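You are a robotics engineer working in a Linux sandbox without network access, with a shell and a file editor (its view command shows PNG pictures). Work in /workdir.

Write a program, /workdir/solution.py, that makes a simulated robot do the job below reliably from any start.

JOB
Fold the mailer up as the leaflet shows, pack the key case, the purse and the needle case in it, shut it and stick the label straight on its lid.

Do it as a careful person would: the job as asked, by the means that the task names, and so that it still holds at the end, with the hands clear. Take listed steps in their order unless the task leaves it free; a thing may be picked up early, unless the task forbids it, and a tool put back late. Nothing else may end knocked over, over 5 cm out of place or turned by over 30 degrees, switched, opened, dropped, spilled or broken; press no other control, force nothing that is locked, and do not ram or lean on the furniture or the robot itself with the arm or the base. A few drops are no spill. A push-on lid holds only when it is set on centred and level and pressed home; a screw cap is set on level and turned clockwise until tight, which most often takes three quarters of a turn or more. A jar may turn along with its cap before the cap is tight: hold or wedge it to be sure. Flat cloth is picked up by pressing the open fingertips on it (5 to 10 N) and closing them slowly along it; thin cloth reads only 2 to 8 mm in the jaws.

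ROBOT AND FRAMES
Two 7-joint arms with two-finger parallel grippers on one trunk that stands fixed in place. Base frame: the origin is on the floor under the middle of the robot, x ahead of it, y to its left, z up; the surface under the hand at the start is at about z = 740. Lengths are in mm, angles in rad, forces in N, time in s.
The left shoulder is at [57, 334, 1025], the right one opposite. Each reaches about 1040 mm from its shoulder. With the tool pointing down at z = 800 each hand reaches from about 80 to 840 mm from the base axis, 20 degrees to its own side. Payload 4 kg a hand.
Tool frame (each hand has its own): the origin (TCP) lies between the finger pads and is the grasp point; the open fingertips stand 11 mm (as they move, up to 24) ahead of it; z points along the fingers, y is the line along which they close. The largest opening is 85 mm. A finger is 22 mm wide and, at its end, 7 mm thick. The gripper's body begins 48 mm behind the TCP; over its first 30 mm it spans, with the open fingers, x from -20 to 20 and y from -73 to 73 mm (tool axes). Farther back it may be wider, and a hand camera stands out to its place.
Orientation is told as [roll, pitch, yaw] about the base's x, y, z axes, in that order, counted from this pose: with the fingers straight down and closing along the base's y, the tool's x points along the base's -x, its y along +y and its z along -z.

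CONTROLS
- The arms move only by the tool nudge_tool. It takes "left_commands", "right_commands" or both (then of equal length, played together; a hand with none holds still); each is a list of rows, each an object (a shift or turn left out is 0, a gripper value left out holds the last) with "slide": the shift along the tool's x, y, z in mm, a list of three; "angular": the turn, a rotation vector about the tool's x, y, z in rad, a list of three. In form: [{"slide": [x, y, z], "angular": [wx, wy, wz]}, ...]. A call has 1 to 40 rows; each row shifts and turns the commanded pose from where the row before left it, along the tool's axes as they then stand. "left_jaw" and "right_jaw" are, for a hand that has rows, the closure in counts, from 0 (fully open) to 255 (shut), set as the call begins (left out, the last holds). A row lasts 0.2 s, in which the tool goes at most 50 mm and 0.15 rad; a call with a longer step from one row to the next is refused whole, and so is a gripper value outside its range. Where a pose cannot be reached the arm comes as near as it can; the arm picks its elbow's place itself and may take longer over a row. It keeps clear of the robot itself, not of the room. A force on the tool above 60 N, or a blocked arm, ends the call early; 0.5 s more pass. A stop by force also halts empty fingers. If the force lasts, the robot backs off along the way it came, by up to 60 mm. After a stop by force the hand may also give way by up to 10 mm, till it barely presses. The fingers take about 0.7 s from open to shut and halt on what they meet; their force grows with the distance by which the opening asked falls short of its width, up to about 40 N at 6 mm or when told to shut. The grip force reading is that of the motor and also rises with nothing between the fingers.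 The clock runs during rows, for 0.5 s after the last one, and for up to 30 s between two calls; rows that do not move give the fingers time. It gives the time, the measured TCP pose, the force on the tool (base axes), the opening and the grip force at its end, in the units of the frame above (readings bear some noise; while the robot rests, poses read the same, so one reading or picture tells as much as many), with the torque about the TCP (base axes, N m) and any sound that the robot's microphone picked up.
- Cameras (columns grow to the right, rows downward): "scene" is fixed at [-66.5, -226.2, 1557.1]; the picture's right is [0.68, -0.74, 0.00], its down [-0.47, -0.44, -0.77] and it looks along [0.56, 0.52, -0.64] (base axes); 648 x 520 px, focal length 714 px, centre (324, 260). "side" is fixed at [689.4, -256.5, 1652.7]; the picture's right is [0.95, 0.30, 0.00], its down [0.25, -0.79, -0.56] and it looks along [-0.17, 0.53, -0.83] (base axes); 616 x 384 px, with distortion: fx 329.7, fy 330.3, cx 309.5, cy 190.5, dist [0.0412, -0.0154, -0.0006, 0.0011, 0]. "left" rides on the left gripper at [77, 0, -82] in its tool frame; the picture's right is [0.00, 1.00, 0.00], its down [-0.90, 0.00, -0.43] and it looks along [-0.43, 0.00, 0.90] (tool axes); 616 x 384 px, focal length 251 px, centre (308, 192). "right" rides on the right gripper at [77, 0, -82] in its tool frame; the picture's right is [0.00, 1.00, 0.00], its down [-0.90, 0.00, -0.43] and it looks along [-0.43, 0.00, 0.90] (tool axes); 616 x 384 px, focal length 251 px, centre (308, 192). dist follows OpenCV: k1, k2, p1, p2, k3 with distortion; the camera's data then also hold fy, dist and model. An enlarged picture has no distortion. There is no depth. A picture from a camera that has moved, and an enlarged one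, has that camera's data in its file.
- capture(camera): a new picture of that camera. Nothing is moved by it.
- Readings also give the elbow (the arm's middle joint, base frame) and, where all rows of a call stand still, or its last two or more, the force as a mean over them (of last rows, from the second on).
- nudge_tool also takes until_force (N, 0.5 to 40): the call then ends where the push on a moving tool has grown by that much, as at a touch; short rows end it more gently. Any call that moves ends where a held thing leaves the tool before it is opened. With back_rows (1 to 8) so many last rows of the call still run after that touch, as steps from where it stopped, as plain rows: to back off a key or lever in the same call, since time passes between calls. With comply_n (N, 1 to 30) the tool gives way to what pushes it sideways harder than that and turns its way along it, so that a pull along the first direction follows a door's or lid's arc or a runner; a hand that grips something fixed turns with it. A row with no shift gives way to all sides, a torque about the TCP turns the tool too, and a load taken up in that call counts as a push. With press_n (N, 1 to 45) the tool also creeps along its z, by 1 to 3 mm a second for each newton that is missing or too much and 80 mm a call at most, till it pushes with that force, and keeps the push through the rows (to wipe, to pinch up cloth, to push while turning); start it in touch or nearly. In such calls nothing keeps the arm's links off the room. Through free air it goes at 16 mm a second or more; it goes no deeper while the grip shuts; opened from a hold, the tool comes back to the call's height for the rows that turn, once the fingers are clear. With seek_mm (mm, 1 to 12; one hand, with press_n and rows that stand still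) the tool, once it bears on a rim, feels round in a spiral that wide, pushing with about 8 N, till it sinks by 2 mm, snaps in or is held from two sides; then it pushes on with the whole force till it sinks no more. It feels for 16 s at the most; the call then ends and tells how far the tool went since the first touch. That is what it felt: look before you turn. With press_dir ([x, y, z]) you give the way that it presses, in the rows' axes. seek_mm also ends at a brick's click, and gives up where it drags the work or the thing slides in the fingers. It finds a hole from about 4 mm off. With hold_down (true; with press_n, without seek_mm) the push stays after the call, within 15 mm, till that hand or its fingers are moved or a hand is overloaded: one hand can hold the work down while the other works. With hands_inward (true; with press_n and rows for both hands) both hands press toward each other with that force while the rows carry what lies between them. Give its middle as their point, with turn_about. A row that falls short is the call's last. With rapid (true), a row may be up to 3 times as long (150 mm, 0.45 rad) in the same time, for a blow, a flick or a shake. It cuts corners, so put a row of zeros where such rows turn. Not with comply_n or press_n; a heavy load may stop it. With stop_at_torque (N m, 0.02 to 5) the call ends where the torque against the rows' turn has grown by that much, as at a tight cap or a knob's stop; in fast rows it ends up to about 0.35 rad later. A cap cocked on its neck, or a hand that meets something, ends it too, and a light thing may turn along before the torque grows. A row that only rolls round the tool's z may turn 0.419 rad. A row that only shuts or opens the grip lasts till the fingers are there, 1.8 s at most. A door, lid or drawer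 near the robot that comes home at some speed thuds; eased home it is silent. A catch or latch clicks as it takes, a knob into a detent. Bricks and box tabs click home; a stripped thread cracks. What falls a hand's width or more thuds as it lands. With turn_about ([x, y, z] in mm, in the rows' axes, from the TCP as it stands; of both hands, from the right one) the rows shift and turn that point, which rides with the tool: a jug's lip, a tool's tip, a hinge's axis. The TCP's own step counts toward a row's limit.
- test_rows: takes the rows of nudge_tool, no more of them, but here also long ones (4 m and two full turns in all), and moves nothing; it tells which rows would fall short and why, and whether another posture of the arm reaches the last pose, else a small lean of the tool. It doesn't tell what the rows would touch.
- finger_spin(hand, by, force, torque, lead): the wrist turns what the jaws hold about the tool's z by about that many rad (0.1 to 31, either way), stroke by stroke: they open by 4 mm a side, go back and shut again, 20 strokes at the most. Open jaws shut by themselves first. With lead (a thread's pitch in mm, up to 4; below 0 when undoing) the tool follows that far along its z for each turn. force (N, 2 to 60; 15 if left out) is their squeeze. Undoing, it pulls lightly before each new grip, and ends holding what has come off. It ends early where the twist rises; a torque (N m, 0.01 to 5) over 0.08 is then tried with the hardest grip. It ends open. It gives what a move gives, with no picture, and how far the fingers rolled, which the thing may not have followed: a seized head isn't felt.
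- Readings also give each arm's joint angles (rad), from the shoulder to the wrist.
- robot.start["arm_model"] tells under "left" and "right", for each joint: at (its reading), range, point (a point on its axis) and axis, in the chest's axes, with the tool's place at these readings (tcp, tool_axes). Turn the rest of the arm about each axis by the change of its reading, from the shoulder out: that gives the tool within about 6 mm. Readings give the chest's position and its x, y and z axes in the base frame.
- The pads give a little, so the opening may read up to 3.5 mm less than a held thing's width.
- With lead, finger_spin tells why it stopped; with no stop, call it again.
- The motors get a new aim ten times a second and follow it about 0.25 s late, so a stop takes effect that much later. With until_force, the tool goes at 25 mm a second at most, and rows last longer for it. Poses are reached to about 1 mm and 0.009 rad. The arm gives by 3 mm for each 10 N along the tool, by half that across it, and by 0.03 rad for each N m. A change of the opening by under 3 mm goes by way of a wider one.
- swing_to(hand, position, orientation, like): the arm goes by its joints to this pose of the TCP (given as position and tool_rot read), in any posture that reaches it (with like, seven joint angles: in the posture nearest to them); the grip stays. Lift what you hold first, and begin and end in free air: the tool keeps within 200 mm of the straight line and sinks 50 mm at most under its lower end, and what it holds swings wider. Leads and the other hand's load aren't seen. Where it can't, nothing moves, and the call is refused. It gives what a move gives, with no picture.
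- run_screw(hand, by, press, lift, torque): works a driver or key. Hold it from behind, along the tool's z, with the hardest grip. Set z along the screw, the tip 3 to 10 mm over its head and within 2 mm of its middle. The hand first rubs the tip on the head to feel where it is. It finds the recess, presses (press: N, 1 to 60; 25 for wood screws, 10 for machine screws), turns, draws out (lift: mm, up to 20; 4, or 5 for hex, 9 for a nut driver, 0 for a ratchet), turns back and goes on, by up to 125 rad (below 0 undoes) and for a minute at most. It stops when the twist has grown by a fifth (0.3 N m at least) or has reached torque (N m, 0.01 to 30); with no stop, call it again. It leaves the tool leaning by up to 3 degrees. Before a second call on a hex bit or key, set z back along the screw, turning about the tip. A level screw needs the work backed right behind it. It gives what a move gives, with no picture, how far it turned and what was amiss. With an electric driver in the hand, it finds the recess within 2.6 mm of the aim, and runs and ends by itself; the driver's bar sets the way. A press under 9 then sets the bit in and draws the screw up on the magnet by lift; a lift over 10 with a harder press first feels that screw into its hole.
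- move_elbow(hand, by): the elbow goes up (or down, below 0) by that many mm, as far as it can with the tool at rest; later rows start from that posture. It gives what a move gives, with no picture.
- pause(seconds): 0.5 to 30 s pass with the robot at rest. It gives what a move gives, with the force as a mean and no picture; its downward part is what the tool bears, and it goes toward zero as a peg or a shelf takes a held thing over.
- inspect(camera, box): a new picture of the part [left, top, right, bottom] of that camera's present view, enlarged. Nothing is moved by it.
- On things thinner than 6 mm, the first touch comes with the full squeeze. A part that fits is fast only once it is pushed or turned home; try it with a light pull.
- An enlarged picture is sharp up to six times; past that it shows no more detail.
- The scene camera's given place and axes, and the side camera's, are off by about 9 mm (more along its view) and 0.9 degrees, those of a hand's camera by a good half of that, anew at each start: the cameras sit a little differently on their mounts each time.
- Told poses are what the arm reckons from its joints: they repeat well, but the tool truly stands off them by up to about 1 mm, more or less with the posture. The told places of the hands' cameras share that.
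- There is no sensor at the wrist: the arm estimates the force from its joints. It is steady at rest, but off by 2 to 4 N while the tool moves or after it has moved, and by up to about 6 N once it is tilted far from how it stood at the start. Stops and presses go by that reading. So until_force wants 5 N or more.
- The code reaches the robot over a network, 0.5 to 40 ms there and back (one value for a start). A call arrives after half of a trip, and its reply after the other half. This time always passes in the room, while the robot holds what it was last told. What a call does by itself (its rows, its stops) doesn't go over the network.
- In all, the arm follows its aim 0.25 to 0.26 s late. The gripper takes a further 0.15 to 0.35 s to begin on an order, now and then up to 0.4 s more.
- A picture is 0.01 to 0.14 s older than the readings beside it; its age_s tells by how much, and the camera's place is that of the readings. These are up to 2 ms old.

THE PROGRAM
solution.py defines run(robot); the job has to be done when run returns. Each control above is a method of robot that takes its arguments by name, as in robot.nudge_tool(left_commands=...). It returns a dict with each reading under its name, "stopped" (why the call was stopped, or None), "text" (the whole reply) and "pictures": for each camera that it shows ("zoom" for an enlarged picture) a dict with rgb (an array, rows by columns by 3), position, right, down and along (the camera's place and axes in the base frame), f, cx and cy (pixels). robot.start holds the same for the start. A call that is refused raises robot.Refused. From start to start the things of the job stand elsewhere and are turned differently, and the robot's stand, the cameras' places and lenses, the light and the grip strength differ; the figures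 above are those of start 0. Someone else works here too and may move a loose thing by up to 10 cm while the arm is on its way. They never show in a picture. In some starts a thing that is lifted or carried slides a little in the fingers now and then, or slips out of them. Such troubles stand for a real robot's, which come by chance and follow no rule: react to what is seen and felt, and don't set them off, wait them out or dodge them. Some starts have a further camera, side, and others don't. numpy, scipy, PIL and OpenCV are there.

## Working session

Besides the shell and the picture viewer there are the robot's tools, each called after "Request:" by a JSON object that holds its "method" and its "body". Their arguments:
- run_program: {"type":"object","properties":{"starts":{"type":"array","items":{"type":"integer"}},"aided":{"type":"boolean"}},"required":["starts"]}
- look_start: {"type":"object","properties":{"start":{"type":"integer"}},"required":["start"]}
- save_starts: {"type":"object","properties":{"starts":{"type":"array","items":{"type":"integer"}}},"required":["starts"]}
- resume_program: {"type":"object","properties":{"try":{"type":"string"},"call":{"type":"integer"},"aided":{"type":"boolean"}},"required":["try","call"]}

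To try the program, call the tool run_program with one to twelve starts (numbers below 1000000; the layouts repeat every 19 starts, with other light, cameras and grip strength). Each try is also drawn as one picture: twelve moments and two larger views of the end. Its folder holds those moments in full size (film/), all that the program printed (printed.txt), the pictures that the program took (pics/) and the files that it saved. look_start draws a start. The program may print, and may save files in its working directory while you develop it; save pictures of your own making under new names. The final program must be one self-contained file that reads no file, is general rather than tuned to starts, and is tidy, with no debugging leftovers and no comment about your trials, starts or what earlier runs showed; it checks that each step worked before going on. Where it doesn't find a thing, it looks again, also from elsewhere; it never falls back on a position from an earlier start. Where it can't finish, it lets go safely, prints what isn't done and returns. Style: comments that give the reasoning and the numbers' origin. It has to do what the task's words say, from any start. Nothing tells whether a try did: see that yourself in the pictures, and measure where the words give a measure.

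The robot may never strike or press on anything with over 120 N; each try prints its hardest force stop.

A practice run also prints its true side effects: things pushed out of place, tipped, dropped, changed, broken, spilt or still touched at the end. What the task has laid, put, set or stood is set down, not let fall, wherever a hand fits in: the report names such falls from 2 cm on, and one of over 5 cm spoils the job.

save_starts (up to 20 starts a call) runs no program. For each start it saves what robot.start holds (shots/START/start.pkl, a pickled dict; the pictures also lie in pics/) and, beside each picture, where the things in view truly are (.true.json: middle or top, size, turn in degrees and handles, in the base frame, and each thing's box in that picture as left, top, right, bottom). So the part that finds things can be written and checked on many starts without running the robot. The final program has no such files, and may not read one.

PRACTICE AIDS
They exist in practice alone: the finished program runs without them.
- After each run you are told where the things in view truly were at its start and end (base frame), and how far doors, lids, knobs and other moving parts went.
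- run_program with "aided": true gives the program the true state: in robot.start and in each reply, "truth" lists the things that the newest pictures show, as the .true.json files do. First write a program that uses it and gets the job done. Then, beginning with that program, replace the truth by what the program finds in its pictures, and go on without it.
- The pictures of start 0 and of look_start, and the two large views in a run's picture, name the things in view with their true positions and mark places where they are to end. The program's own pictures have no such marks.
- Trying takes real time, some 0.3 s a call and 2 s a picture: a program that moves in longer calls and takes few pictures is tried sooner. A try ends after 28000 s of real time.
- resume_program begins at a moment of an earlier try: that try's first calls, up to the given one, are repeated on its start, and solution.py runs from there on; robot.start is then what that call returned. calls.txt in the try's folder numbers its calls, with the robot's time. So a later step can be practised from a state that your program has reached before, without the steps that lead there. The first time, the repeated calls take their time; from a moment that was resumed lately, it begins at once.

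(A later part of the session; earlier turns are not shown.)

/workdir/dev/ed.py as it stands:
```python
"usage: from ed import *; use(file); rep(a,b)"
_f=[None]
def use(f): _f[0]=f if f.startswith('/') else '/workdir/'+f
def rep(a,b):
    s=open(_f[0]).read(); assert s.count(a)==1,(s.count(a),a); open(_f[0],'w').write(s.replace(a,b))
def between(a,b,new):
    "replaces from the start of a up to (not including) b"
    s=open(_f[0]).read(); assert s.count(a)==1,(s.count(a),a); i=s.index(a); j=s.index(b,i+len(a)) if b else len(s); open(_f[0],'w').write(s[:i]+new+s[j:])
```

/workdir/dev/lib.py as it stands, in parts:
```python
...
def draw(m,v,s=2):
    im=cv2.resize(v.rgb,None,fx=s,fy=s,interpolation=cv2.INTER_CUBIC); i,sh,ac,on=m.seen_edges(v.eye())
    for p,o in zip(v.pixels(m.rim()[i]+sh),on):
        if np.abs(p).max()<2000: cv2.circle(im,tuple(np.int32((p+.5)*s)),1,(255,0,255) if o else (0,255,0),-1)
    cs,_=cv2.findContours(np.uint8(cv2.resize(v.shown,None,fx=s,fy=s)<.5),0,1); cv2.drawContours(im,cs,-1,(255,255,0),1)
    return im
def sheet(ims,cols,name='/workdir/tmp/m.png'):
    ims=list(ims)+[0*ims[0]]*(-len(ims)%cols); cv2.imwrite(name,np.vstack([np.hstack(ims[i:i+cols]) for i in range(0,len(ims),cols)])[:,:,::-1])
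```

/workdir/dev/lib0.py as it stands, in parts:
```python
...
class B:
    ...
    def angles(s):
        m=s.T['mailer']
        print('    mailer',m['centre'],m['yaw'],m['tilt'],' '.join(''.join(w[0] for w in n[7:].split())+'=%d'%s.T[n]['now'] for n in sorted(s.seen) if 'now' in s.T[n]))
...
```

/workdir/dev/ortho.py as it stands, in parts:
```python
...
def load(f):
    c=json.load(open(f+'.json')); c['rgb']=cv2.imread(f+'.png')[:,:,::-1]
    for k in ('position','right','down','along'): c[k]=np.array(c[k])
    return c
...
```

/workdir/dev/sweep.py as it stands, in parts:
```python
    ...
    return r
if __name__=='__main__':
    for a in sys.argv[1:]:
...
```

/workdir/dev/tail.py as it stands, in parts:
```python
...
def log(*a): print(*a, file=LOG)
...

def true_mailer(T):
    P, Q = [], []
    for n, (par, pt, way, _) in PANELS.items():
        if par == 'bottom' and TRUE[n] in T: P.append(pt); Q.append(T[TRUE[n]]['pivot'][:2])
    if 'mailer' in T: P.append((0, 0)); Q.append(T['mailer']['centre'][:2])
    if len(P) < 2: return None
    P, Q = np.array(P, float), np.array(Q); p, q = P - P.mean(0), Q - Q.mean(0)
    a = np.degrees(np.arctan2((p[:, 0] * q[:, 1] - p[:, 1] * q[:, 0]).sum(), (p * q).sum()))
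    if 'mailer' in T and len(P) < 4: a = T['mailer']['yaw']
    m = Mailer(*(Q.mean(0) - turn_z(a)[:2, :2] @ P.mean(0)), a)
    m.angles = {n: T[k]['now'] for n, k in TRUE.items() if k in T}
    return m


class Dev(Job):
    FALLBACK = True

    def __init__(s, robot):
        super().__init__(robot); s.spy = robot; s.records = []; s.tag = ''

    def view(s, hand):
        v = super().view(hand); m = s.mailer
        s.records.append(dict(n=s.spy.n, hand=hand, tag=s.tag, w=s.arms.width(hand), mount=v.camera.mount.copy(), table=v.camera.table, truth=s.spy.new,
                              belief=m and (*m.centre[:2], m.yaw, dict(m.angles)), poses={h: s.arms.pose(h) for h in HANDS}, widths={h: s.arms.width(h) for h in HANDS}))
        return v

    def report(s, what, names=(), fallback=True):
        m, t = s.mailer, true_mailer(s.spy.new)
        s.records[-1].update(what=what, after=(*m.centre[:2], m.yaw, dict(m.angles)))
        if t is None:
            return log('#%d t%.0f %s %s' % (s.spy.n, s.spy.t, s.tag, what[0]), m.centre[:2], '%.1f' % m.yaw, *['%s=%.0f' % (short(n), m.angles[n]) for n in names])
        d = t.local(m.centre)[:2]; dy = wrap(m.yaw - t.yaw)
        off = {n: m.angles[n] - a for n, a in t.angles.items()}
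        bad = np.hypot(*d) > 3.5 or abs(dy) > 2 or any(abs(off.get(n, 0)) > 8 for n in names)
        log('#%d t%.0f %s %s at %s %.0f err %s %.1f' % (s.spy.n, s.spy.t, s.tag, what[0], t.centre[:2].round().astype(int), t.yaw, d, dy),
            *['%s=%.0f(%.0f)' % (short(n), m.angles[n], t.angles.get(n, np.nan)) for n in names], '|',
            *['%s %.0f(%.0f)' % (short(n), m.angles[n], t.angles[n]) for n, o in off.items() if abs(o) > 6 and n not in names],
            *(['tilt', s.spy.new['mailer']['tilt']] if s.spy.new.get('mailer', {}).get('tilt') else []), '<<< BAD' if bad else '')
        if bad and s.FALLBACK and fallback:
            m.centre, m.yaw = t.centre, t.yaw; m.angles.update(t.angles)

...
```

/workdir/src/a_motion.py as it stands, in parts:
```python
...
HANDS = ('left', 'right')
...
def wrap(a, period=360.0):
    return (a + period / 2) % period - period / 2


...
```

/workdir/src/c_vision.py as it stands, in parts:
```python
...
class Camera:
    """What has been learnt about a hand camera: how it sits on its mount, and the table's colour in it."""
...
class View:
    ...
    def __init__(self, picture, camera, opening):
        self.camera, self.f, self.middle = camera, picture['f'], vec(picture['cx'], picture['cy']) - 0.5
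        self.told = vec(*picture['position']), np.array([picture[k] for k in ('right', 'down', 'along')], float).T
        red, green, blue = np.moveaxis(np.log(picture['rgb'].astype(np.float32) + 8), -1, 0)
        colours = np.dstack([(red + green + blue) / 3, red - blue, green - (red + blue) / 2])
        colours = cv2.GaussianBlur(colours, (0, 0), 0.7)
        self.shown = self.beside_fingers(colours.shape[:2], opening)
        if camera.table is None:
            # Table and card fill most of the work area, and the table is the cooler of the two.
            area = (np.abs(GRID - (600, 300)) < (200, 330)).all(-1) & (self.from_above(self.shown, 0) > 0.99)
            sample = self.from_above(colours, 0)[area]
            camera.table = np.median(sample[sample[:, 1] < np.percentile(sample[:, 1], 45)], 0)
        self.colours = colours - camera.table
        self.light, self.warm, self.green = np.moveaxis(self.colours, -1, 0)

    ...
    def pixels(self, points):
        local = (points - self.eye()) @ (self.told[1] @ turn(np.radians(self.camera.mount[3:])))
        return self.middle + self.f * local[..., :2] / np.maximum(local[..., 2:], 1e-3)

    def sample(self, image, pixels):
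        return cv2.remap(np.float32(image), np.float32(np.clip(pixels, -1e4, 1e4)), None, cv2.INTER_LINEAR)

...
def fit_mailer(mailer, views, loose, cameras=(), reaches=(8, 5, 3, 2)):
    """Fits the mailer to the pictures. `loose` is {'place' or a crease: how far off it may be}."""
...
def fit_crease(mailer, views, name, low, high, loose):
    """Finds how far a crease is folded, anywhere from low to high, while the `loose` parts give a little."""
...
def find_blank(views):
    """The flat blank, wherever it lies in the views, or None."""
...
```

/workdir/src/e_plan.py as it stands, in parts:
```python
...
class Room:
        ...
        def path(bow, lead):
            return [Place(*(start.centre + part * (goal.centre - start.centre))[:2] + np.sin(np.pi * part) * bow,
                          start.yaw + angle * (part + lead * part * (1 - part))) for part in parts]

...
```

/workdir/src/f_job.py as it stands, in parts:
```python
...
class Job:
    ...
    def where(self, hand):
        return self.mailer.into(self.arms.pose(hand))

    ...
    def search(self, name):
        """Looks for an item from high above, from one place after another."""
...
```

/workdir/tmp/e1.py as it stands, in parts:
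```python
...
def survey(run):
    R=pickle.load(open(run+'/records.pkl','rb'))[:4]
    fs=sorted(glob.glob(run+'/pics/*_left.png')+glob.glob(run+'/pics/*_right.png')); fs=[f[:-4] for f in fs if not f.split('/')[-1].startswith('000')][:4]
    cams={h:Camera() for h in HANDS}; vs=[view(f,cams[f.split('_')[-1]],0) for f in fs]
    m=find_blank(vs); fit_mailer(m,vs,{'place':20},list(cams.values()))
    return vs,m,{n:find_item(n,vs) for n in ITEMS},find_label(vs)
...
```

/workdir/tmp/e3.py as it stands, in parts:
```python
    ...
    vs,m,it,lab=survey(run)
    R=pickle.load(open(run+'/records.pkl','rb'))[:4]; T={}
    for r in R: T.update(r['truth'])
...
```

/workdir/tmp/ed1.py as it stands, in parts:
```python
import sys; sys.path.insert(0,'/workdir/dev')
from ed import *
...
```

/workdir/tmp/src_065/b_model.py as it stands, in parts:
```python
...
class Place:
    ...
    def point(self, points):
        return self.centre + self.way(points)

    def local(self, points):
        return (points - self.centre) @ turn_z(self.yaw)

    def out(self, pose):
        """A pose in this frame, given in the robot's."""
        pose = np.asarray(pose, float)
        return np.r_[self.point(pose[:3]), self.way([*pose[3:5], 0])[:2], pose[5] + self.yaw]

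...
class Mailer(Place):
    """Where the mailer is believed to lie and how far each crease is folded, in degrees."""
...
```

```bash
cd /workdir; cat > dev/rec.py <<'E'
import sys,pickle,re; sys.path.insert(0,'/workdir/dev')
from lib import *
exec(re.search(r'TRUE = .*',open('/workdir/dev/tail.py').read())[0]); _t=open('/workdir/dev/tail.py').read(); exec(_t[_t.index('def true_mailer'):_t.index('class Dev')])
def records(run):
    R=pickle.load(open(run+'/records.pkl','rb'))
    fs=sorted(glob.glob(run+'/pics/*_left.png')+glob.glob(run+'/pics/*_right.png')); fs=[f[:-4] for f in fs if not f.split('/')[-1].startswith('000')]
    for r,f in zip(R,fs): assert f.endswith(r['hand']); r['file']=f
    return R
def rview(r,cam=None):
    if cam is None: cam=Camera(); cam.mount=r['mount'].copy(); cam.table=r['table']
    return view(r['file'],cam,r['w'])
def believed(r,key='belief'):
    m=Mailer(*r[key][:3]); m.angles=dict(r[key][3]); return m
def truly(r):
    t=true_mailer(r['truth']); b=believed(r,'after' if 'after' in r else 'belief')
    if t: b.centre,b.yaw=t.centre,t.yaw; b.angles.update(t.angles)
    return b
E
cat > tmp/e5.py <<'E'
exec(open('/workdir/dev/rec.py').read())
ims=[]
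for s in (36,19,22):
    run='runs/067_start%d'%s; R=records(run)
    print(s,[l for l in open(run+'/log.txt') if 'mounts' in l or 'survey survey' in l])
    cams={h:Camera() for h in HANDS}; vs=[rview(r,cams[r['hand']]) for r in R[:4]]
    T={}
    for r in R[:4]: T.update(r['truth'])
    t=true_mailer(T); m=Mailer(*t.centre[:2],t.yaw); fit_mailer(m,vs,{'place':.01},list(cams.values()),reaches=(12,8,5,3,2)); print('  with true place',[c.mount for c in cams.values()])
    for r in R[4:16]:
        if r.get('what',[0])[0]=='blank':
            t=truly(r); v=rview(r,cams['left']); m=Mailer(*t.centre[:2],t.yaw); fit_mailer(m,[v],{'place':20}); print('   ',t.local(m.centre)[:2],end='')
    print()
    if s==36:
        m=believed(R[3],'after')
        for r in R[:4]: r['mount']=[q for q in R[4:] if q['hand']==r['hand']][0]['mount']; ims.append(draw(m,rview(r),1))
        r=[r for r in R if r.get('what',[0])[0]=='blank']
        ims+=[draw(believed(q,'after'),rview(q),1) for q in (r[0],r[3])]
sheet(ims,2)
E
python tmp/e5.py
```

```text
36 ['#10 t11 survey survey at [446 377] -64 err [-2.4 -0.1] 0.2 | \n', 'edge 256.0 mounts [-0.8 -3.5 -0.3  0.5  0.  -0.2] [ 1.6  1.1  2.7  0.4 -0.1 -0.2]\n']
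  with true place [array([-1.7, -2.8,  0.4,  0.4, -0.2,  0. ]), array([ 1. , -1.6,  5.3,  0.1, -0. , -0.1])]
    [-0.1 -4.4]    [ 2.  -3.7]    [ 2.6 -4.6]    [ 2.7 -3.5]    [ 3.8 -3.2]    [ 2.3 -3.5]    [ 2.3 -3.6]    [ 2.7 -3.8]
19 ['#10 t12 survey survey at [414 255] -94 err [0.2 1.1] 0.1 | \n', 'edge 260.0 mounts [ 3.8 -0.6 -3.4 -0.2  0.4 -0. ] [-1.2 -1.8  4.7 -0.1  0.   0.5]\n']
  with true place [array([ 4.1, -0.5, -3.9, -0.2,  0.4,  0.2]), array([-0.3, -1.9,  4. , -0. , -0.1,  0.4])]
    [2.7 0.3]    [2.1 0.1]    [2.2 0.3]    [ 2.2 -0. ]    [2.2 0.2]    [2.6 0.1]    [2.  0.4]    [2.4 0.2]
22 ['#10 t11 survey survey at [408 266] -97 err [-1.1  2.2] -0.3 | \n', 'edge 224.0 mounts [ 3.4 -3.3  3.6  0.1 -0.2 -0.7] [-8.9  5.5 -2.8 -0.1  0.4  0.5]\n']
  with true place [array([ 0.9, -1.1,  1.8,  0.5, -0. , -0.5]), array([-9.2,  4.9, -3.9, -0.1,  0.5,  0.2])]
    [1.4 0.5]    [1.  0.6]    [1.5 0.5]    [1.4 0.5]    [ 1.2 -0.2]    [1.6 0.7]    [1.8 0.4]    [1.4 0.3]
```

View /workdir/tmp/m.png

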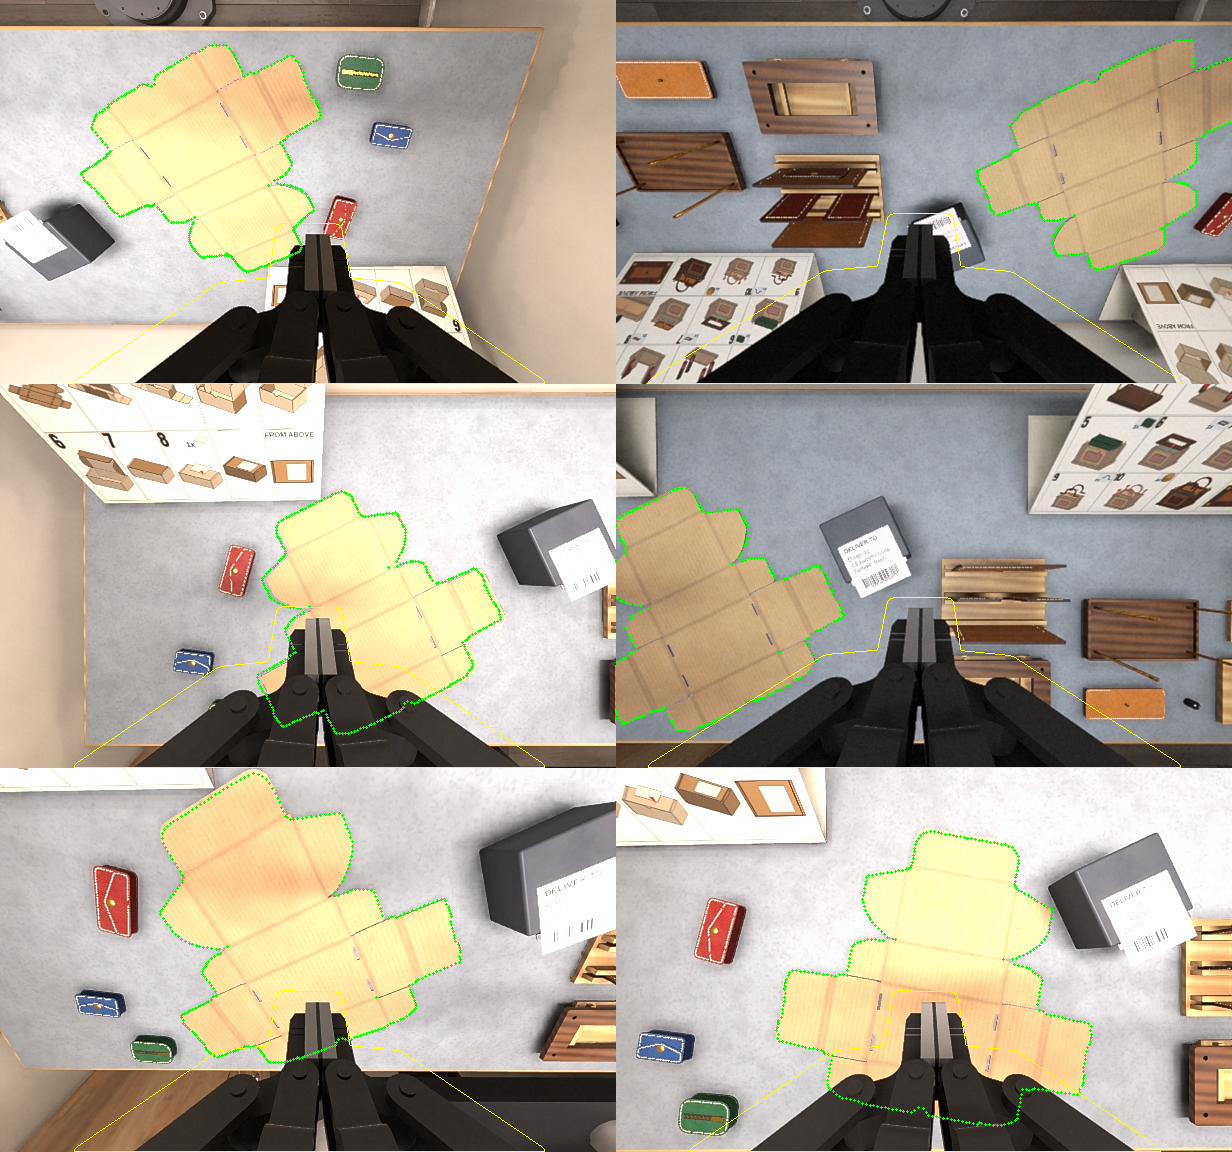

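```bash
cd /workdir; cat > tmp/e6.py <<'E'
exec(open('/workdir/dev/rec.py').read())
for s in (36,19,33,21):
    R=records('runs/067_start%d'%s)
    for r in [R[0],R[2],R[4]]+[q for q in R if q.get('what',[0])[0]=='look'][:2]:
        v=rview(r); t=truly(r) if r['belief'] else truly(R[3]); 
        P=t.point([(0,0,3),(0,190,3),(-200,0,3),(200,0,3),(-130,290,0),(140,290,0),(-220,130,0)]); px=v.pixels(P)
        ok=v.sample(v.shown,px[None])[0]>.99
        print(s,r['n'],r['hand'][0],*['%s w%.2f'%(np.int32(c),w) for c,w,o in zip(v.sample(cv2.blur(v.rgb,(5,5)),px[None])[0],v.sample(v.warm,px[None])[0],ok) if o])
    print(R[4]['table'].tolist())
E
python tmp/e6.py
```

```text
36 3 l [255 255 184] w0.30 [254 249 175] w0.34 [245 187 132] w0.59 [254 254 188] w0.28 [223 219 221] w-0.00
36 8 l [254 253 182] w0.31 [255 254 181] w0.32 [229 224 225] w0.00 [251 246 248] w0.00 [202 197 198] w0.00
36 13 l [254 254 198] w0.23 [255 255 188] w0.28 [236 230 231] w0.01 [255 255 255] w-0.01 [237 233 235] w-0.01
36 130 l [73 63 55] w0.24
36 152 l [189 185 185] w0.01 [148 144 144] w0.01 [221 217 218] w0.00
[5.494555473327637, 0.013110102154314518, -0.0120992511510849]
19 3 l [220 174 127] w0.59 [220 175 129] w0.58 [199 156 114] w0.58 [219 175 128] w0.57 [230 216 202] w0.19 [162 164 171] w0.01 [158 161 169] w0.00
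19 8 l [201 158 114] w0.60 [198 157 115] w0.58 [200 158 116] w0.58 [206 193 181] w0.19 [123 127 133] w-0.01 [127 130 136] w0.01
19 13 l [187 148 108] w0.58 [165 131  96] w0.58 [170 134  97] w0.58 [183 172 161] w0.19 [131 133 140] w-0.00 [133 137 143] w-0.01
19 82 l
19 104 l [48 44 39] w0.26 [127 130 136] w-0.00 [134 137 143] w0.00
[5.121298313140869, -0.06356175988912582, -0.010471315123140812]
33 3 l [202 176 120] w0.54 [201 173 118] w0.55 [188 159 110] w0.55 [195 166 113] w0.56 [143 152 148] w0.01 [29 29 28] w0.06 [148 157 153] w0.01
33 8 l [183 154 105] w0.57 [187 161 110] w0.54 [174 145 100] w0.56 [179 150 102] w0.57 [132 141 136] w0.01 [28 29 28] w0.05 [141 151 147] w0.02
33 13 l [196 169 115] w0.55 [179 148 102] w0.58 [135 144 140] w0.01 [31 32 29] w0.11 [146 154 150] w0.02
33 67 l
33 89 l [112 119 115] w0.02 [133 141 138] w0.01 [125 132 131] w-0.00
[5.042143821716309, -0.04323207587003708, 0.039357684552669525]
21 3 l [221 178 115] w0.53 [217 174 112] w0.55 [202 158 102] w0.56 [222 177 114] w0.55 [161 158 146] w0.00 [163 161 150] w-0.01
21 8 l [190 147  94] w0.57 [191 151  98] w0.54 [187 145  93] w0.56 [135 132 121] w0.00 [131 129 120] w-0.01 [139 137 127] w-0.01
21 13 l [199 156 100] w0.55 [184 141  91] w0.57 [165 125  79] w0.59 [147 143 131] w0.02 [144 142 130] w0.01 [149 146 136] w-0.00
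21 73 l [182 140  89] w0.59 [185 142  92] w0.56 [109  82  50] w0.62
21 95 l [122 119 110] w0.00 [68 67 61] w-0.00 [153 152 141] w-0.01
[5.095443248748779, 0.08765974640846252, 0.029257623478770256]
```

```bash
cd /workdir; cat > dev/replay.py <<'E'
"Replays all looks of runs offline with the present vision code: replay.py [-v] [-k regex] runs..."
exec(open('/workdir/dev/rec.py').read())
from multiprocessing import Pool
cv2.setNumThreads(1)
A=sys.argv[1:]; V='-v' in A; K=A[A.index('-k')+1] if '-k' in A else ''
def calibrated(R):
    cams={h:Camera() for h in HANDS}; vs=[rview(r,cams[r['hand']]) for r in R[:4]]
    m=find_blank(vs); fit_mailer(m,vs,{'place':20},list(cams.values())); return cams,m
def replay(r,cams):
    w=r['what']; v=rview(r,cams[r['hand']]); m=believed(r); t=true_mailer(r['truth'])
    if w[0]=='blank': m=find_blank([v]); names=[]; key='blank'
    elif w[0]=='look':
        k=dict(w[2]); p=k.pop('place',2.); fit_mailer(m,[v],{'place':p,**k},reaches=(14,10)*(p>5)+(8,5,3,2)); names=list(k); key=r['tag']+' look'
    else:
        k=dict(w[2]); p=k.pop('place',.5); fit_crease(m,[v],*w[1][1:4],{'place':p,**k}); names=[w[1][1]]+list(k); key=r['tag']+' '+w[1][1]
    return key,m,t,names,v
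def one(run):
    R=records(run); cams,m=calibrated(R); out=[]
    for r in R[4:]:
        if 'what' not in r or not re.search(K,r['tag']+' '+str(r['what'][:2])): continue
        key,m,t,names,v=replay(r,cams)
        if t is None or m is None: continue
        out.append((key,run[5:].replace('_start','/'),r['n'],t.local(m.centre)[:2],wrap(m.yaw-t.yaw),{n:(m.angles[n],t.angles[n]) for n in names if n in t.angles}))
    return out
if __name__=='__main__':
    with Pool(2) as p: O=sum(p.map(one,[a for a in A if a.startswith('runs/')]),[])
    G={}
    for o in O: G.setdefault(o[0],[]).append(o)
    for k,L in G.items():
        d=np.array([np.r_[o[3],o[4]] for o in L]); names=dict.fromkeys(n for o in L for n in o[5])
        E={n:np.array([o[5][n][0]-o[5][n][1] for o in L if n in o[5]]) for n in names}
        print('%-34s n%-3d mean %s sd %s max %s'%(k,len(L),d.mean(0),d.std(0),np.abs(d).max(0)),*['%s %.0f..%.0f'%(''.join(w[0] for w in n.split()) if ' ' in n else n,e.min(),e.max()) for n,e in E.items()])
        for o in L:
            if V and (np.hypot(*o[3])>3.5 or any(abs(a-b)>7 for a,b in o[5].values())): print('      ',o[1],'#%d'%o[2],o[3],*['%.0f(%.0f)'%ab for ab in o[5].values()])
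E
time python dev/replay.py runs/067_* runs/065_start{7,10,12,17}; cp src/c_vision.py tmp/c_vision_067.py
cat > tmp/ed1.py <<'E'
import sys; sys.path.insert(0,'/workdir/dev')
from ed import *
use('/workdir/src/c_vision.py')
rep("""        colours = np.dstack([(red + green + blue) / 3, red - blue, green - (red + blue) / 2])
""","""        # A bright camera clips the card's red; on card, red lies as far above green as green above blue.
        red = np.where(picture['rgb'][..., 0] > 248, np.maximum(red, 2 * green - blue), red)
        colours = np.dstack([np.minimum(np.minimum(red, green), blue), red - blue, green - (red + blue) / 2])
""")
E
python tmp/ed1.py; echo; python dev/replay.py runs/067_* runs/065_start{7,10,12,17}
```

```text
multiprocessing.pool.RemoteTraceback: 
"""
Traceback (most recent call last):
  File "/workdir/dev/replay.py", line 18, in one
    R=records(run); cams,m=calibrated(R); out=[]
  File "<string>", line 7, in records
AssertionError
"""

The above exception was the direct cause of the following exception:

Traceback (most recent call last):
  File "/workdir/dev/replay.py", line 26, in <module>
    with Pool(2) as p: O=sum(p.map(one,[a for a in A if a.startswith('runs/')]),[])
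                             ~~~~~^^^^^^^^^^^^^^^^^^^^^^^^^^^^^^^^^^^^^^^^^^^^^
AssertionError

real	0m45.739s
user	1m26.581s
sys	0m0.548s
multiprocessing.pool.RemoteTraceback: 
"""
Traceback (most recent call last):
  File "/workdir/dev/replay.py", line 18, in one
    R=records(run); cams,m=calibrated(R); out=[]
  File "<string>", line 7, in records
AssertionError
"""

The above exception was the direct cause of the following exception:

Traceback (most recent call last):
  File "/workdir/dev/replay.py", line 26, in <module>
    with Pool(2) as p: O=sum(p.map(one,[a for a in A if a.startswith('runs/')]),[])
                             ~~~~~^^^^^^^^^^^^^^^^^^^^^^^^^^^^^^^^^^^^^^^^^^^^^
AssertionError
```

```bash
cd /workdir; ls runs/067_start21/pics | grep png | tr '\n' ' '; python - <<'E'
import pickle
print([(r['n'],r['hand'][0]) for r in pickle.load(open('runs/067_start21/records.pkl','rb'))])
E
for d in runs/067_*; do echo $d $(ls $d/pics/*_left.png $d/pics/*_right.png | wc -l) $(python -c "
import pickle;print(len(pickle.load(open('$d/records.pkl','rb'))))"); done
```

```text
000_left.png 000_right.png 000_scene.png 000_side.png 003_left.png 005_right.png 009_left.png 011_right.png 015_left.png 026_left.png 037_left.png 048_left.png 059_left.png 071_left.png 082_left.png 090_left.png 099_left.png 108_left.png 117_left.png 127_left.png 150_left.png 164_left.png 182_left.png 189_left.png 205_right.png 212_right.png 226_right.png 235_right.png 242_right.png 249_right.png 284_left.png 291_left.png 300_left.png 306_left.png 334_left.png 339_left.png 351_left.png 357_left.png 369_left.png 374_left.png 387_left.png 409_left.png 413_left.png 422_left.png 430_left.png 439_left.png 440_scene.png 441_left.png 442_right.png [(3, 'l'), (5, 'r'), (8, 'l'), (10, 'r'), (13, 'l'),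 (22, 'l'), (31, 'l'), (40, 'l'), (49, 'l'), (58, 'l'), (67, 'l'), (73, 'l'), (80, 'l'), (87, 'l'), (95, 'l'), (103, 'l'), (122, 'l'), (134, 'l'), (149, 'l'), (155, 'l'), (169, 'r'), (175, 'r'), (188, 'r'), (196, 'r'), (203, 'r'), (209, 'r'), (241, 'l'), (248, 'l'), (256, 'l'), (262, 'l'), (288, 'l'), (293, 'l'), (305, 'l'), (310, 'l'), (322, 'l'), (327, 'l'), (339, 'l'), (360, 'l'), (364, 'l'), (372, 'l'), (380, 'l'), (388, 'l')]
runs/067_start19 46 42
runs/067_start21 46 42
runs/067_start22 30 26
runs/067_start24 19 15
runs/067_start26 21 17
runs/067_start29 23 19
runs/067_start33 45 41
runs/067_start36 53 49
```

```bash
cd /workdir; for d in runs/065_*; do echo $d $(ls $d/pics/*_left.png $d/pics/*_right.png | wc -l) $(python -c "
import pickle;print(len(pickle.load(open('$d/records.pkl','rb'))))"); done; ls runs/065_start7/pics | grep png | tr '\n' ' '; python - <<'E'
import pickle
print([(r['n'],r['hand'][0]) for r in pickle.load(open('runs/065_start7/records.pkl','rb'))])
E
ls runs/067_start36/pics | grep png | tr '\n' ' '
```

```text
runs/065_start0 14 10
runs/065_start10 54 37
runs/065_start12 51 34
runs/065_start14 9 5
runs/065_start16 25 21
runs/065_start17 25 21
runs/065_start3 14 10
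runs/065_start7 25 21
000_left.png 000_right.png 000_scene.png 000_side.png 003_left.png 005_right.png 009_left.png 011_right.png 015_left.png 019_left.png 034_left.png 045_left.png 057_left.png 069_left.png 073_left.png 087_left.png 099_left.png 109_left.png 120_left.png 130_left.png 137_left.png 145_left.png 154_left.png 163_left.png 172_left.png 180_scene.png 181_left.png 182_right.png [(3, 'l'), (5, 'r'), (8, 'l'), (10, 'r'), (13, 'l'), (16, 'l'), (28, 'l'), (37, 'l'), (46, 'l'), (55, 'l'), (58, 'l'), (70, 'l'), (79, 'l'), (88, 'l'), (97, 'l'), (106, 'l'), (112, 'l'), (119, 'l'), (126, 'l'), (134, 'l'), (142, 'l')]
000_left.png 000_right.png 000_scene.png 000_side.png 003_left.png 005_right.png 009_left.png 011_right.png 015_left.png 018_left.png 030_left.png 042_left.png 053_left.png 065_left.png 076_left.png 079_left.png 090_left.png 101_left.png 105_left.png 115_left.png 119_left.png 129_left.png 140_left.png 150_left.png 157_left.png 165_left.png 174_left.png 182_left.png 192_left.png 214_left.png 227_left.png 244_left.png 251_left.png 266_right.png 273_right.png 287_right.png 296_right.png 302_right.png 335_left.png 342_left.png 351_left.png 357_left.png 383_left.png 388_left.png 400_left.png 405_left.png 418_left.png 423_left.png 436_left.png 458_left.png 462_left.png 471_left.png 486_left.png 487_scene.png 488_left.png 489_right.png 
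```

```bash
cd /workdir; python dev/replay.py -v runs/067_* runs/065_start{7,16,17} | cut -c1-170
```

```text
blank                              n102 mean [0.9 0.  0. ] sd [1.4 1.  0.3] max [3.4 2.4 0.7]
front_wall look                    n10  mean [ 0.9 -0.2 -0. ] sd [2.2 1.  0.2] max [3.7 2.3 0.5]
       067/19 #82 [3.6 0.3]
       067/22 #148 [3.7 0.2]
front_wall front                   n21  mean [ 0.8 -0.2 -0. ] sd [1.8 1.  0.2] max [3.1 2.8 0.4] front -3..2 lfe -2..-0 rfe -10..-0
       067/22 #171 [2.4 0.3] 83(83) -2(-1) -11(-1)
       065/17 #125 [ 2.7 -2.8] 10(10)
raise_lid look                     n10  mean [1.5 1.5 0.1] sd [1.4 1.  0.2] max [4.1 2.9 0.5]
       067/36 #152 [4.1 1.4]
raise_lid flap                     n9   mean [ 0.8  0.7 -0.1] sd [1.4 1.4 0.2] max [2.7 2.4 0.4] flap -3..2
raise_lid back                     n4   mean [ 2.  -0.3  0.1] sd [1.5 1.8 0.2] max [3.9 2.7 0.3] back -5..0 lid 0..1 flap -2..0
       067/19 #131 [ 3.9 -0.9] 48(53) 2(1) 10(10)
back_wall back                     n4   mean [ 1.4 -0.3  0.2] sd [1.1 1.8 0.3] max [2.4 2.6 0.5] back -2..3 lid -2..1 flap 0..0
ear_left_back left back ear        n4   mean [ 0.6  0.4 -0.2] sd [1.  1.7 0.2] max [2.1 3.3 0.5] lbe -19..0 back -1..6
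       067/21 #149 [ 2.1 -0.6] 66(86) 80(82)
       067/36 #206 [-0.8 -0.5] 79(88) 86(80)
ear_left_front left front ear      n4   mean [0.3 1.  0.1] sd [0.7 1.4 0.1] max [0.9 2.6 0.1] lfe -31..-14 front 0..3
       067/19 #164 [0.6 2.6] 70(84) 83(81)
       067/21 #155 [0.8 2.3] 70(87) 81(80)
       067/33 #151 [ 0.9 -0.1] 71(87) 80(80)
       067/36 #212 [-0.9 -0.7] 56(87) 81(80)
ear_right_back right back ear      n4   mean [-0.   0.7 -0.2] sd [0.5 1.  0.3] max [0.7 1.3 0.7] rbe -6..-2 back -1..0
ear_right_front right front ear    n4   mean [ 0.2  0.6 -0.1] sd [0.2 0.7 0.2] max [0.4 1.2 0.3] rfe -3..3 front -1..1
side_wall_right look               n4   mean [-1.7  0.3 -0.2] sd [0.7 0.9 0.2] max [2.6 1.8 0.4]
side_wall_right right inner        n5   mean [-1.2  0.   0. ] sd [0.6 0.9 0.2] max [2.4 1.3 0.3] ri -1..3
side_wall_right right outer        n4   mean [-1.4  0.4  0.1] sd [0.7 0.5 0.2] max [2.4 0.7 0.3] ri -21..-5
       067/19 #211 [-0.7  0.6] 17(38)
       067/21 #209 [-0.9  0.7] 18(38)
       067/33 #196 [-2.4 -0.4] 20(36)
side_walls look                    n4   mean [1.9 1.3 0.6] sd [1.3 0.8 0.5] max [2.9 2.7 1.3]
       067/36 #290 [2.8 2.7]
side_wall_left look                n4   mean [2.2 0.4 0.4] sd [1.6 1.1 0.2] max [3.9 1.7 0.6]
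       067/19 #248 [3.1 1.7]
       067/36 #297 [ 3.9 -1.2]
side_wall_left left inner          n4   mean [1.6 1.  0.2] sd [1.2 0.4 0.2] max [2.7 1.7 0.4] li -2..2
side_wall_left left outer          n4   mean [0.9 0.7 0. ] sd [0.6 0.8 0.3] max [1.9 1.9 0.5] li -14..-2
       067/21 #262 [1.1 0.9] 20(35)
pack_all look                      n16  mean [1.8 1.3 0.2] sd [1.1 0.8 0.3] max [3.7 2.7 0.5] lid -1..2 back -1..0
       067/36 #335 [3.4 0.8] -0(0)
       067/36 #352 [3.7 0.6] 85(86)
       067/36 #369 [3.7 0.5] 85(86)
       067/36 #386 [3.6 0.6] 85(86)
wings lid                          n4   mean [ 2.   1.4 -0. ] sd [1.6 0.6 0.3] max [3.6 2.4 0.4] lid -3..-1
       067/19 #357 [3.6 2.4] 24(27)
shut look                          n4   mean [2.2 1.4 0. ] sd [1.7 0.7 0.2] max [4.  2.5 0.3] back 1..2 lid -2..3
       067/19 #361 [4.  2.5] 89(87) 29(27)
shut flap                          n10  mean [ 0.8  1.4 -0.1] sd [1.1 0.7 0.1] max [2.7 2.  0.3] flap -9..90 lid -5..13
       067/19 #377 [1.6 1.8] 1(10) 25(24)
       067/19 #385 [1.7 2. ] -0(8) 27(24)
       067/21 #372 [2.7 1.4] 96(6) 35(21)
shut lid                           n1   mean [ 11.2 -19.5  13.9] sd [0. 0. 0.] max [11.2 19.5 13.9] lid 19..19
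       067/36 #434 [ 11.2 -19.5] 90(70)
```

```bash
cd /workdir; cat > tmp/e7.py <<'E'
exec(open('/workdir/dev/replay.py').read().split("if __name__")[0])
ims=[]
for s,ns in ((21,(149,155,169,175)),(36,(206,212))):
    R=records('runs/067_start%d'%s)
    for r in R:
        if r['n'] in ns: ims.append(draw(truly(r),rview(r),1))
sheet(ims,2)
E
python tmp/e7.py
```

```text
(no output)
```

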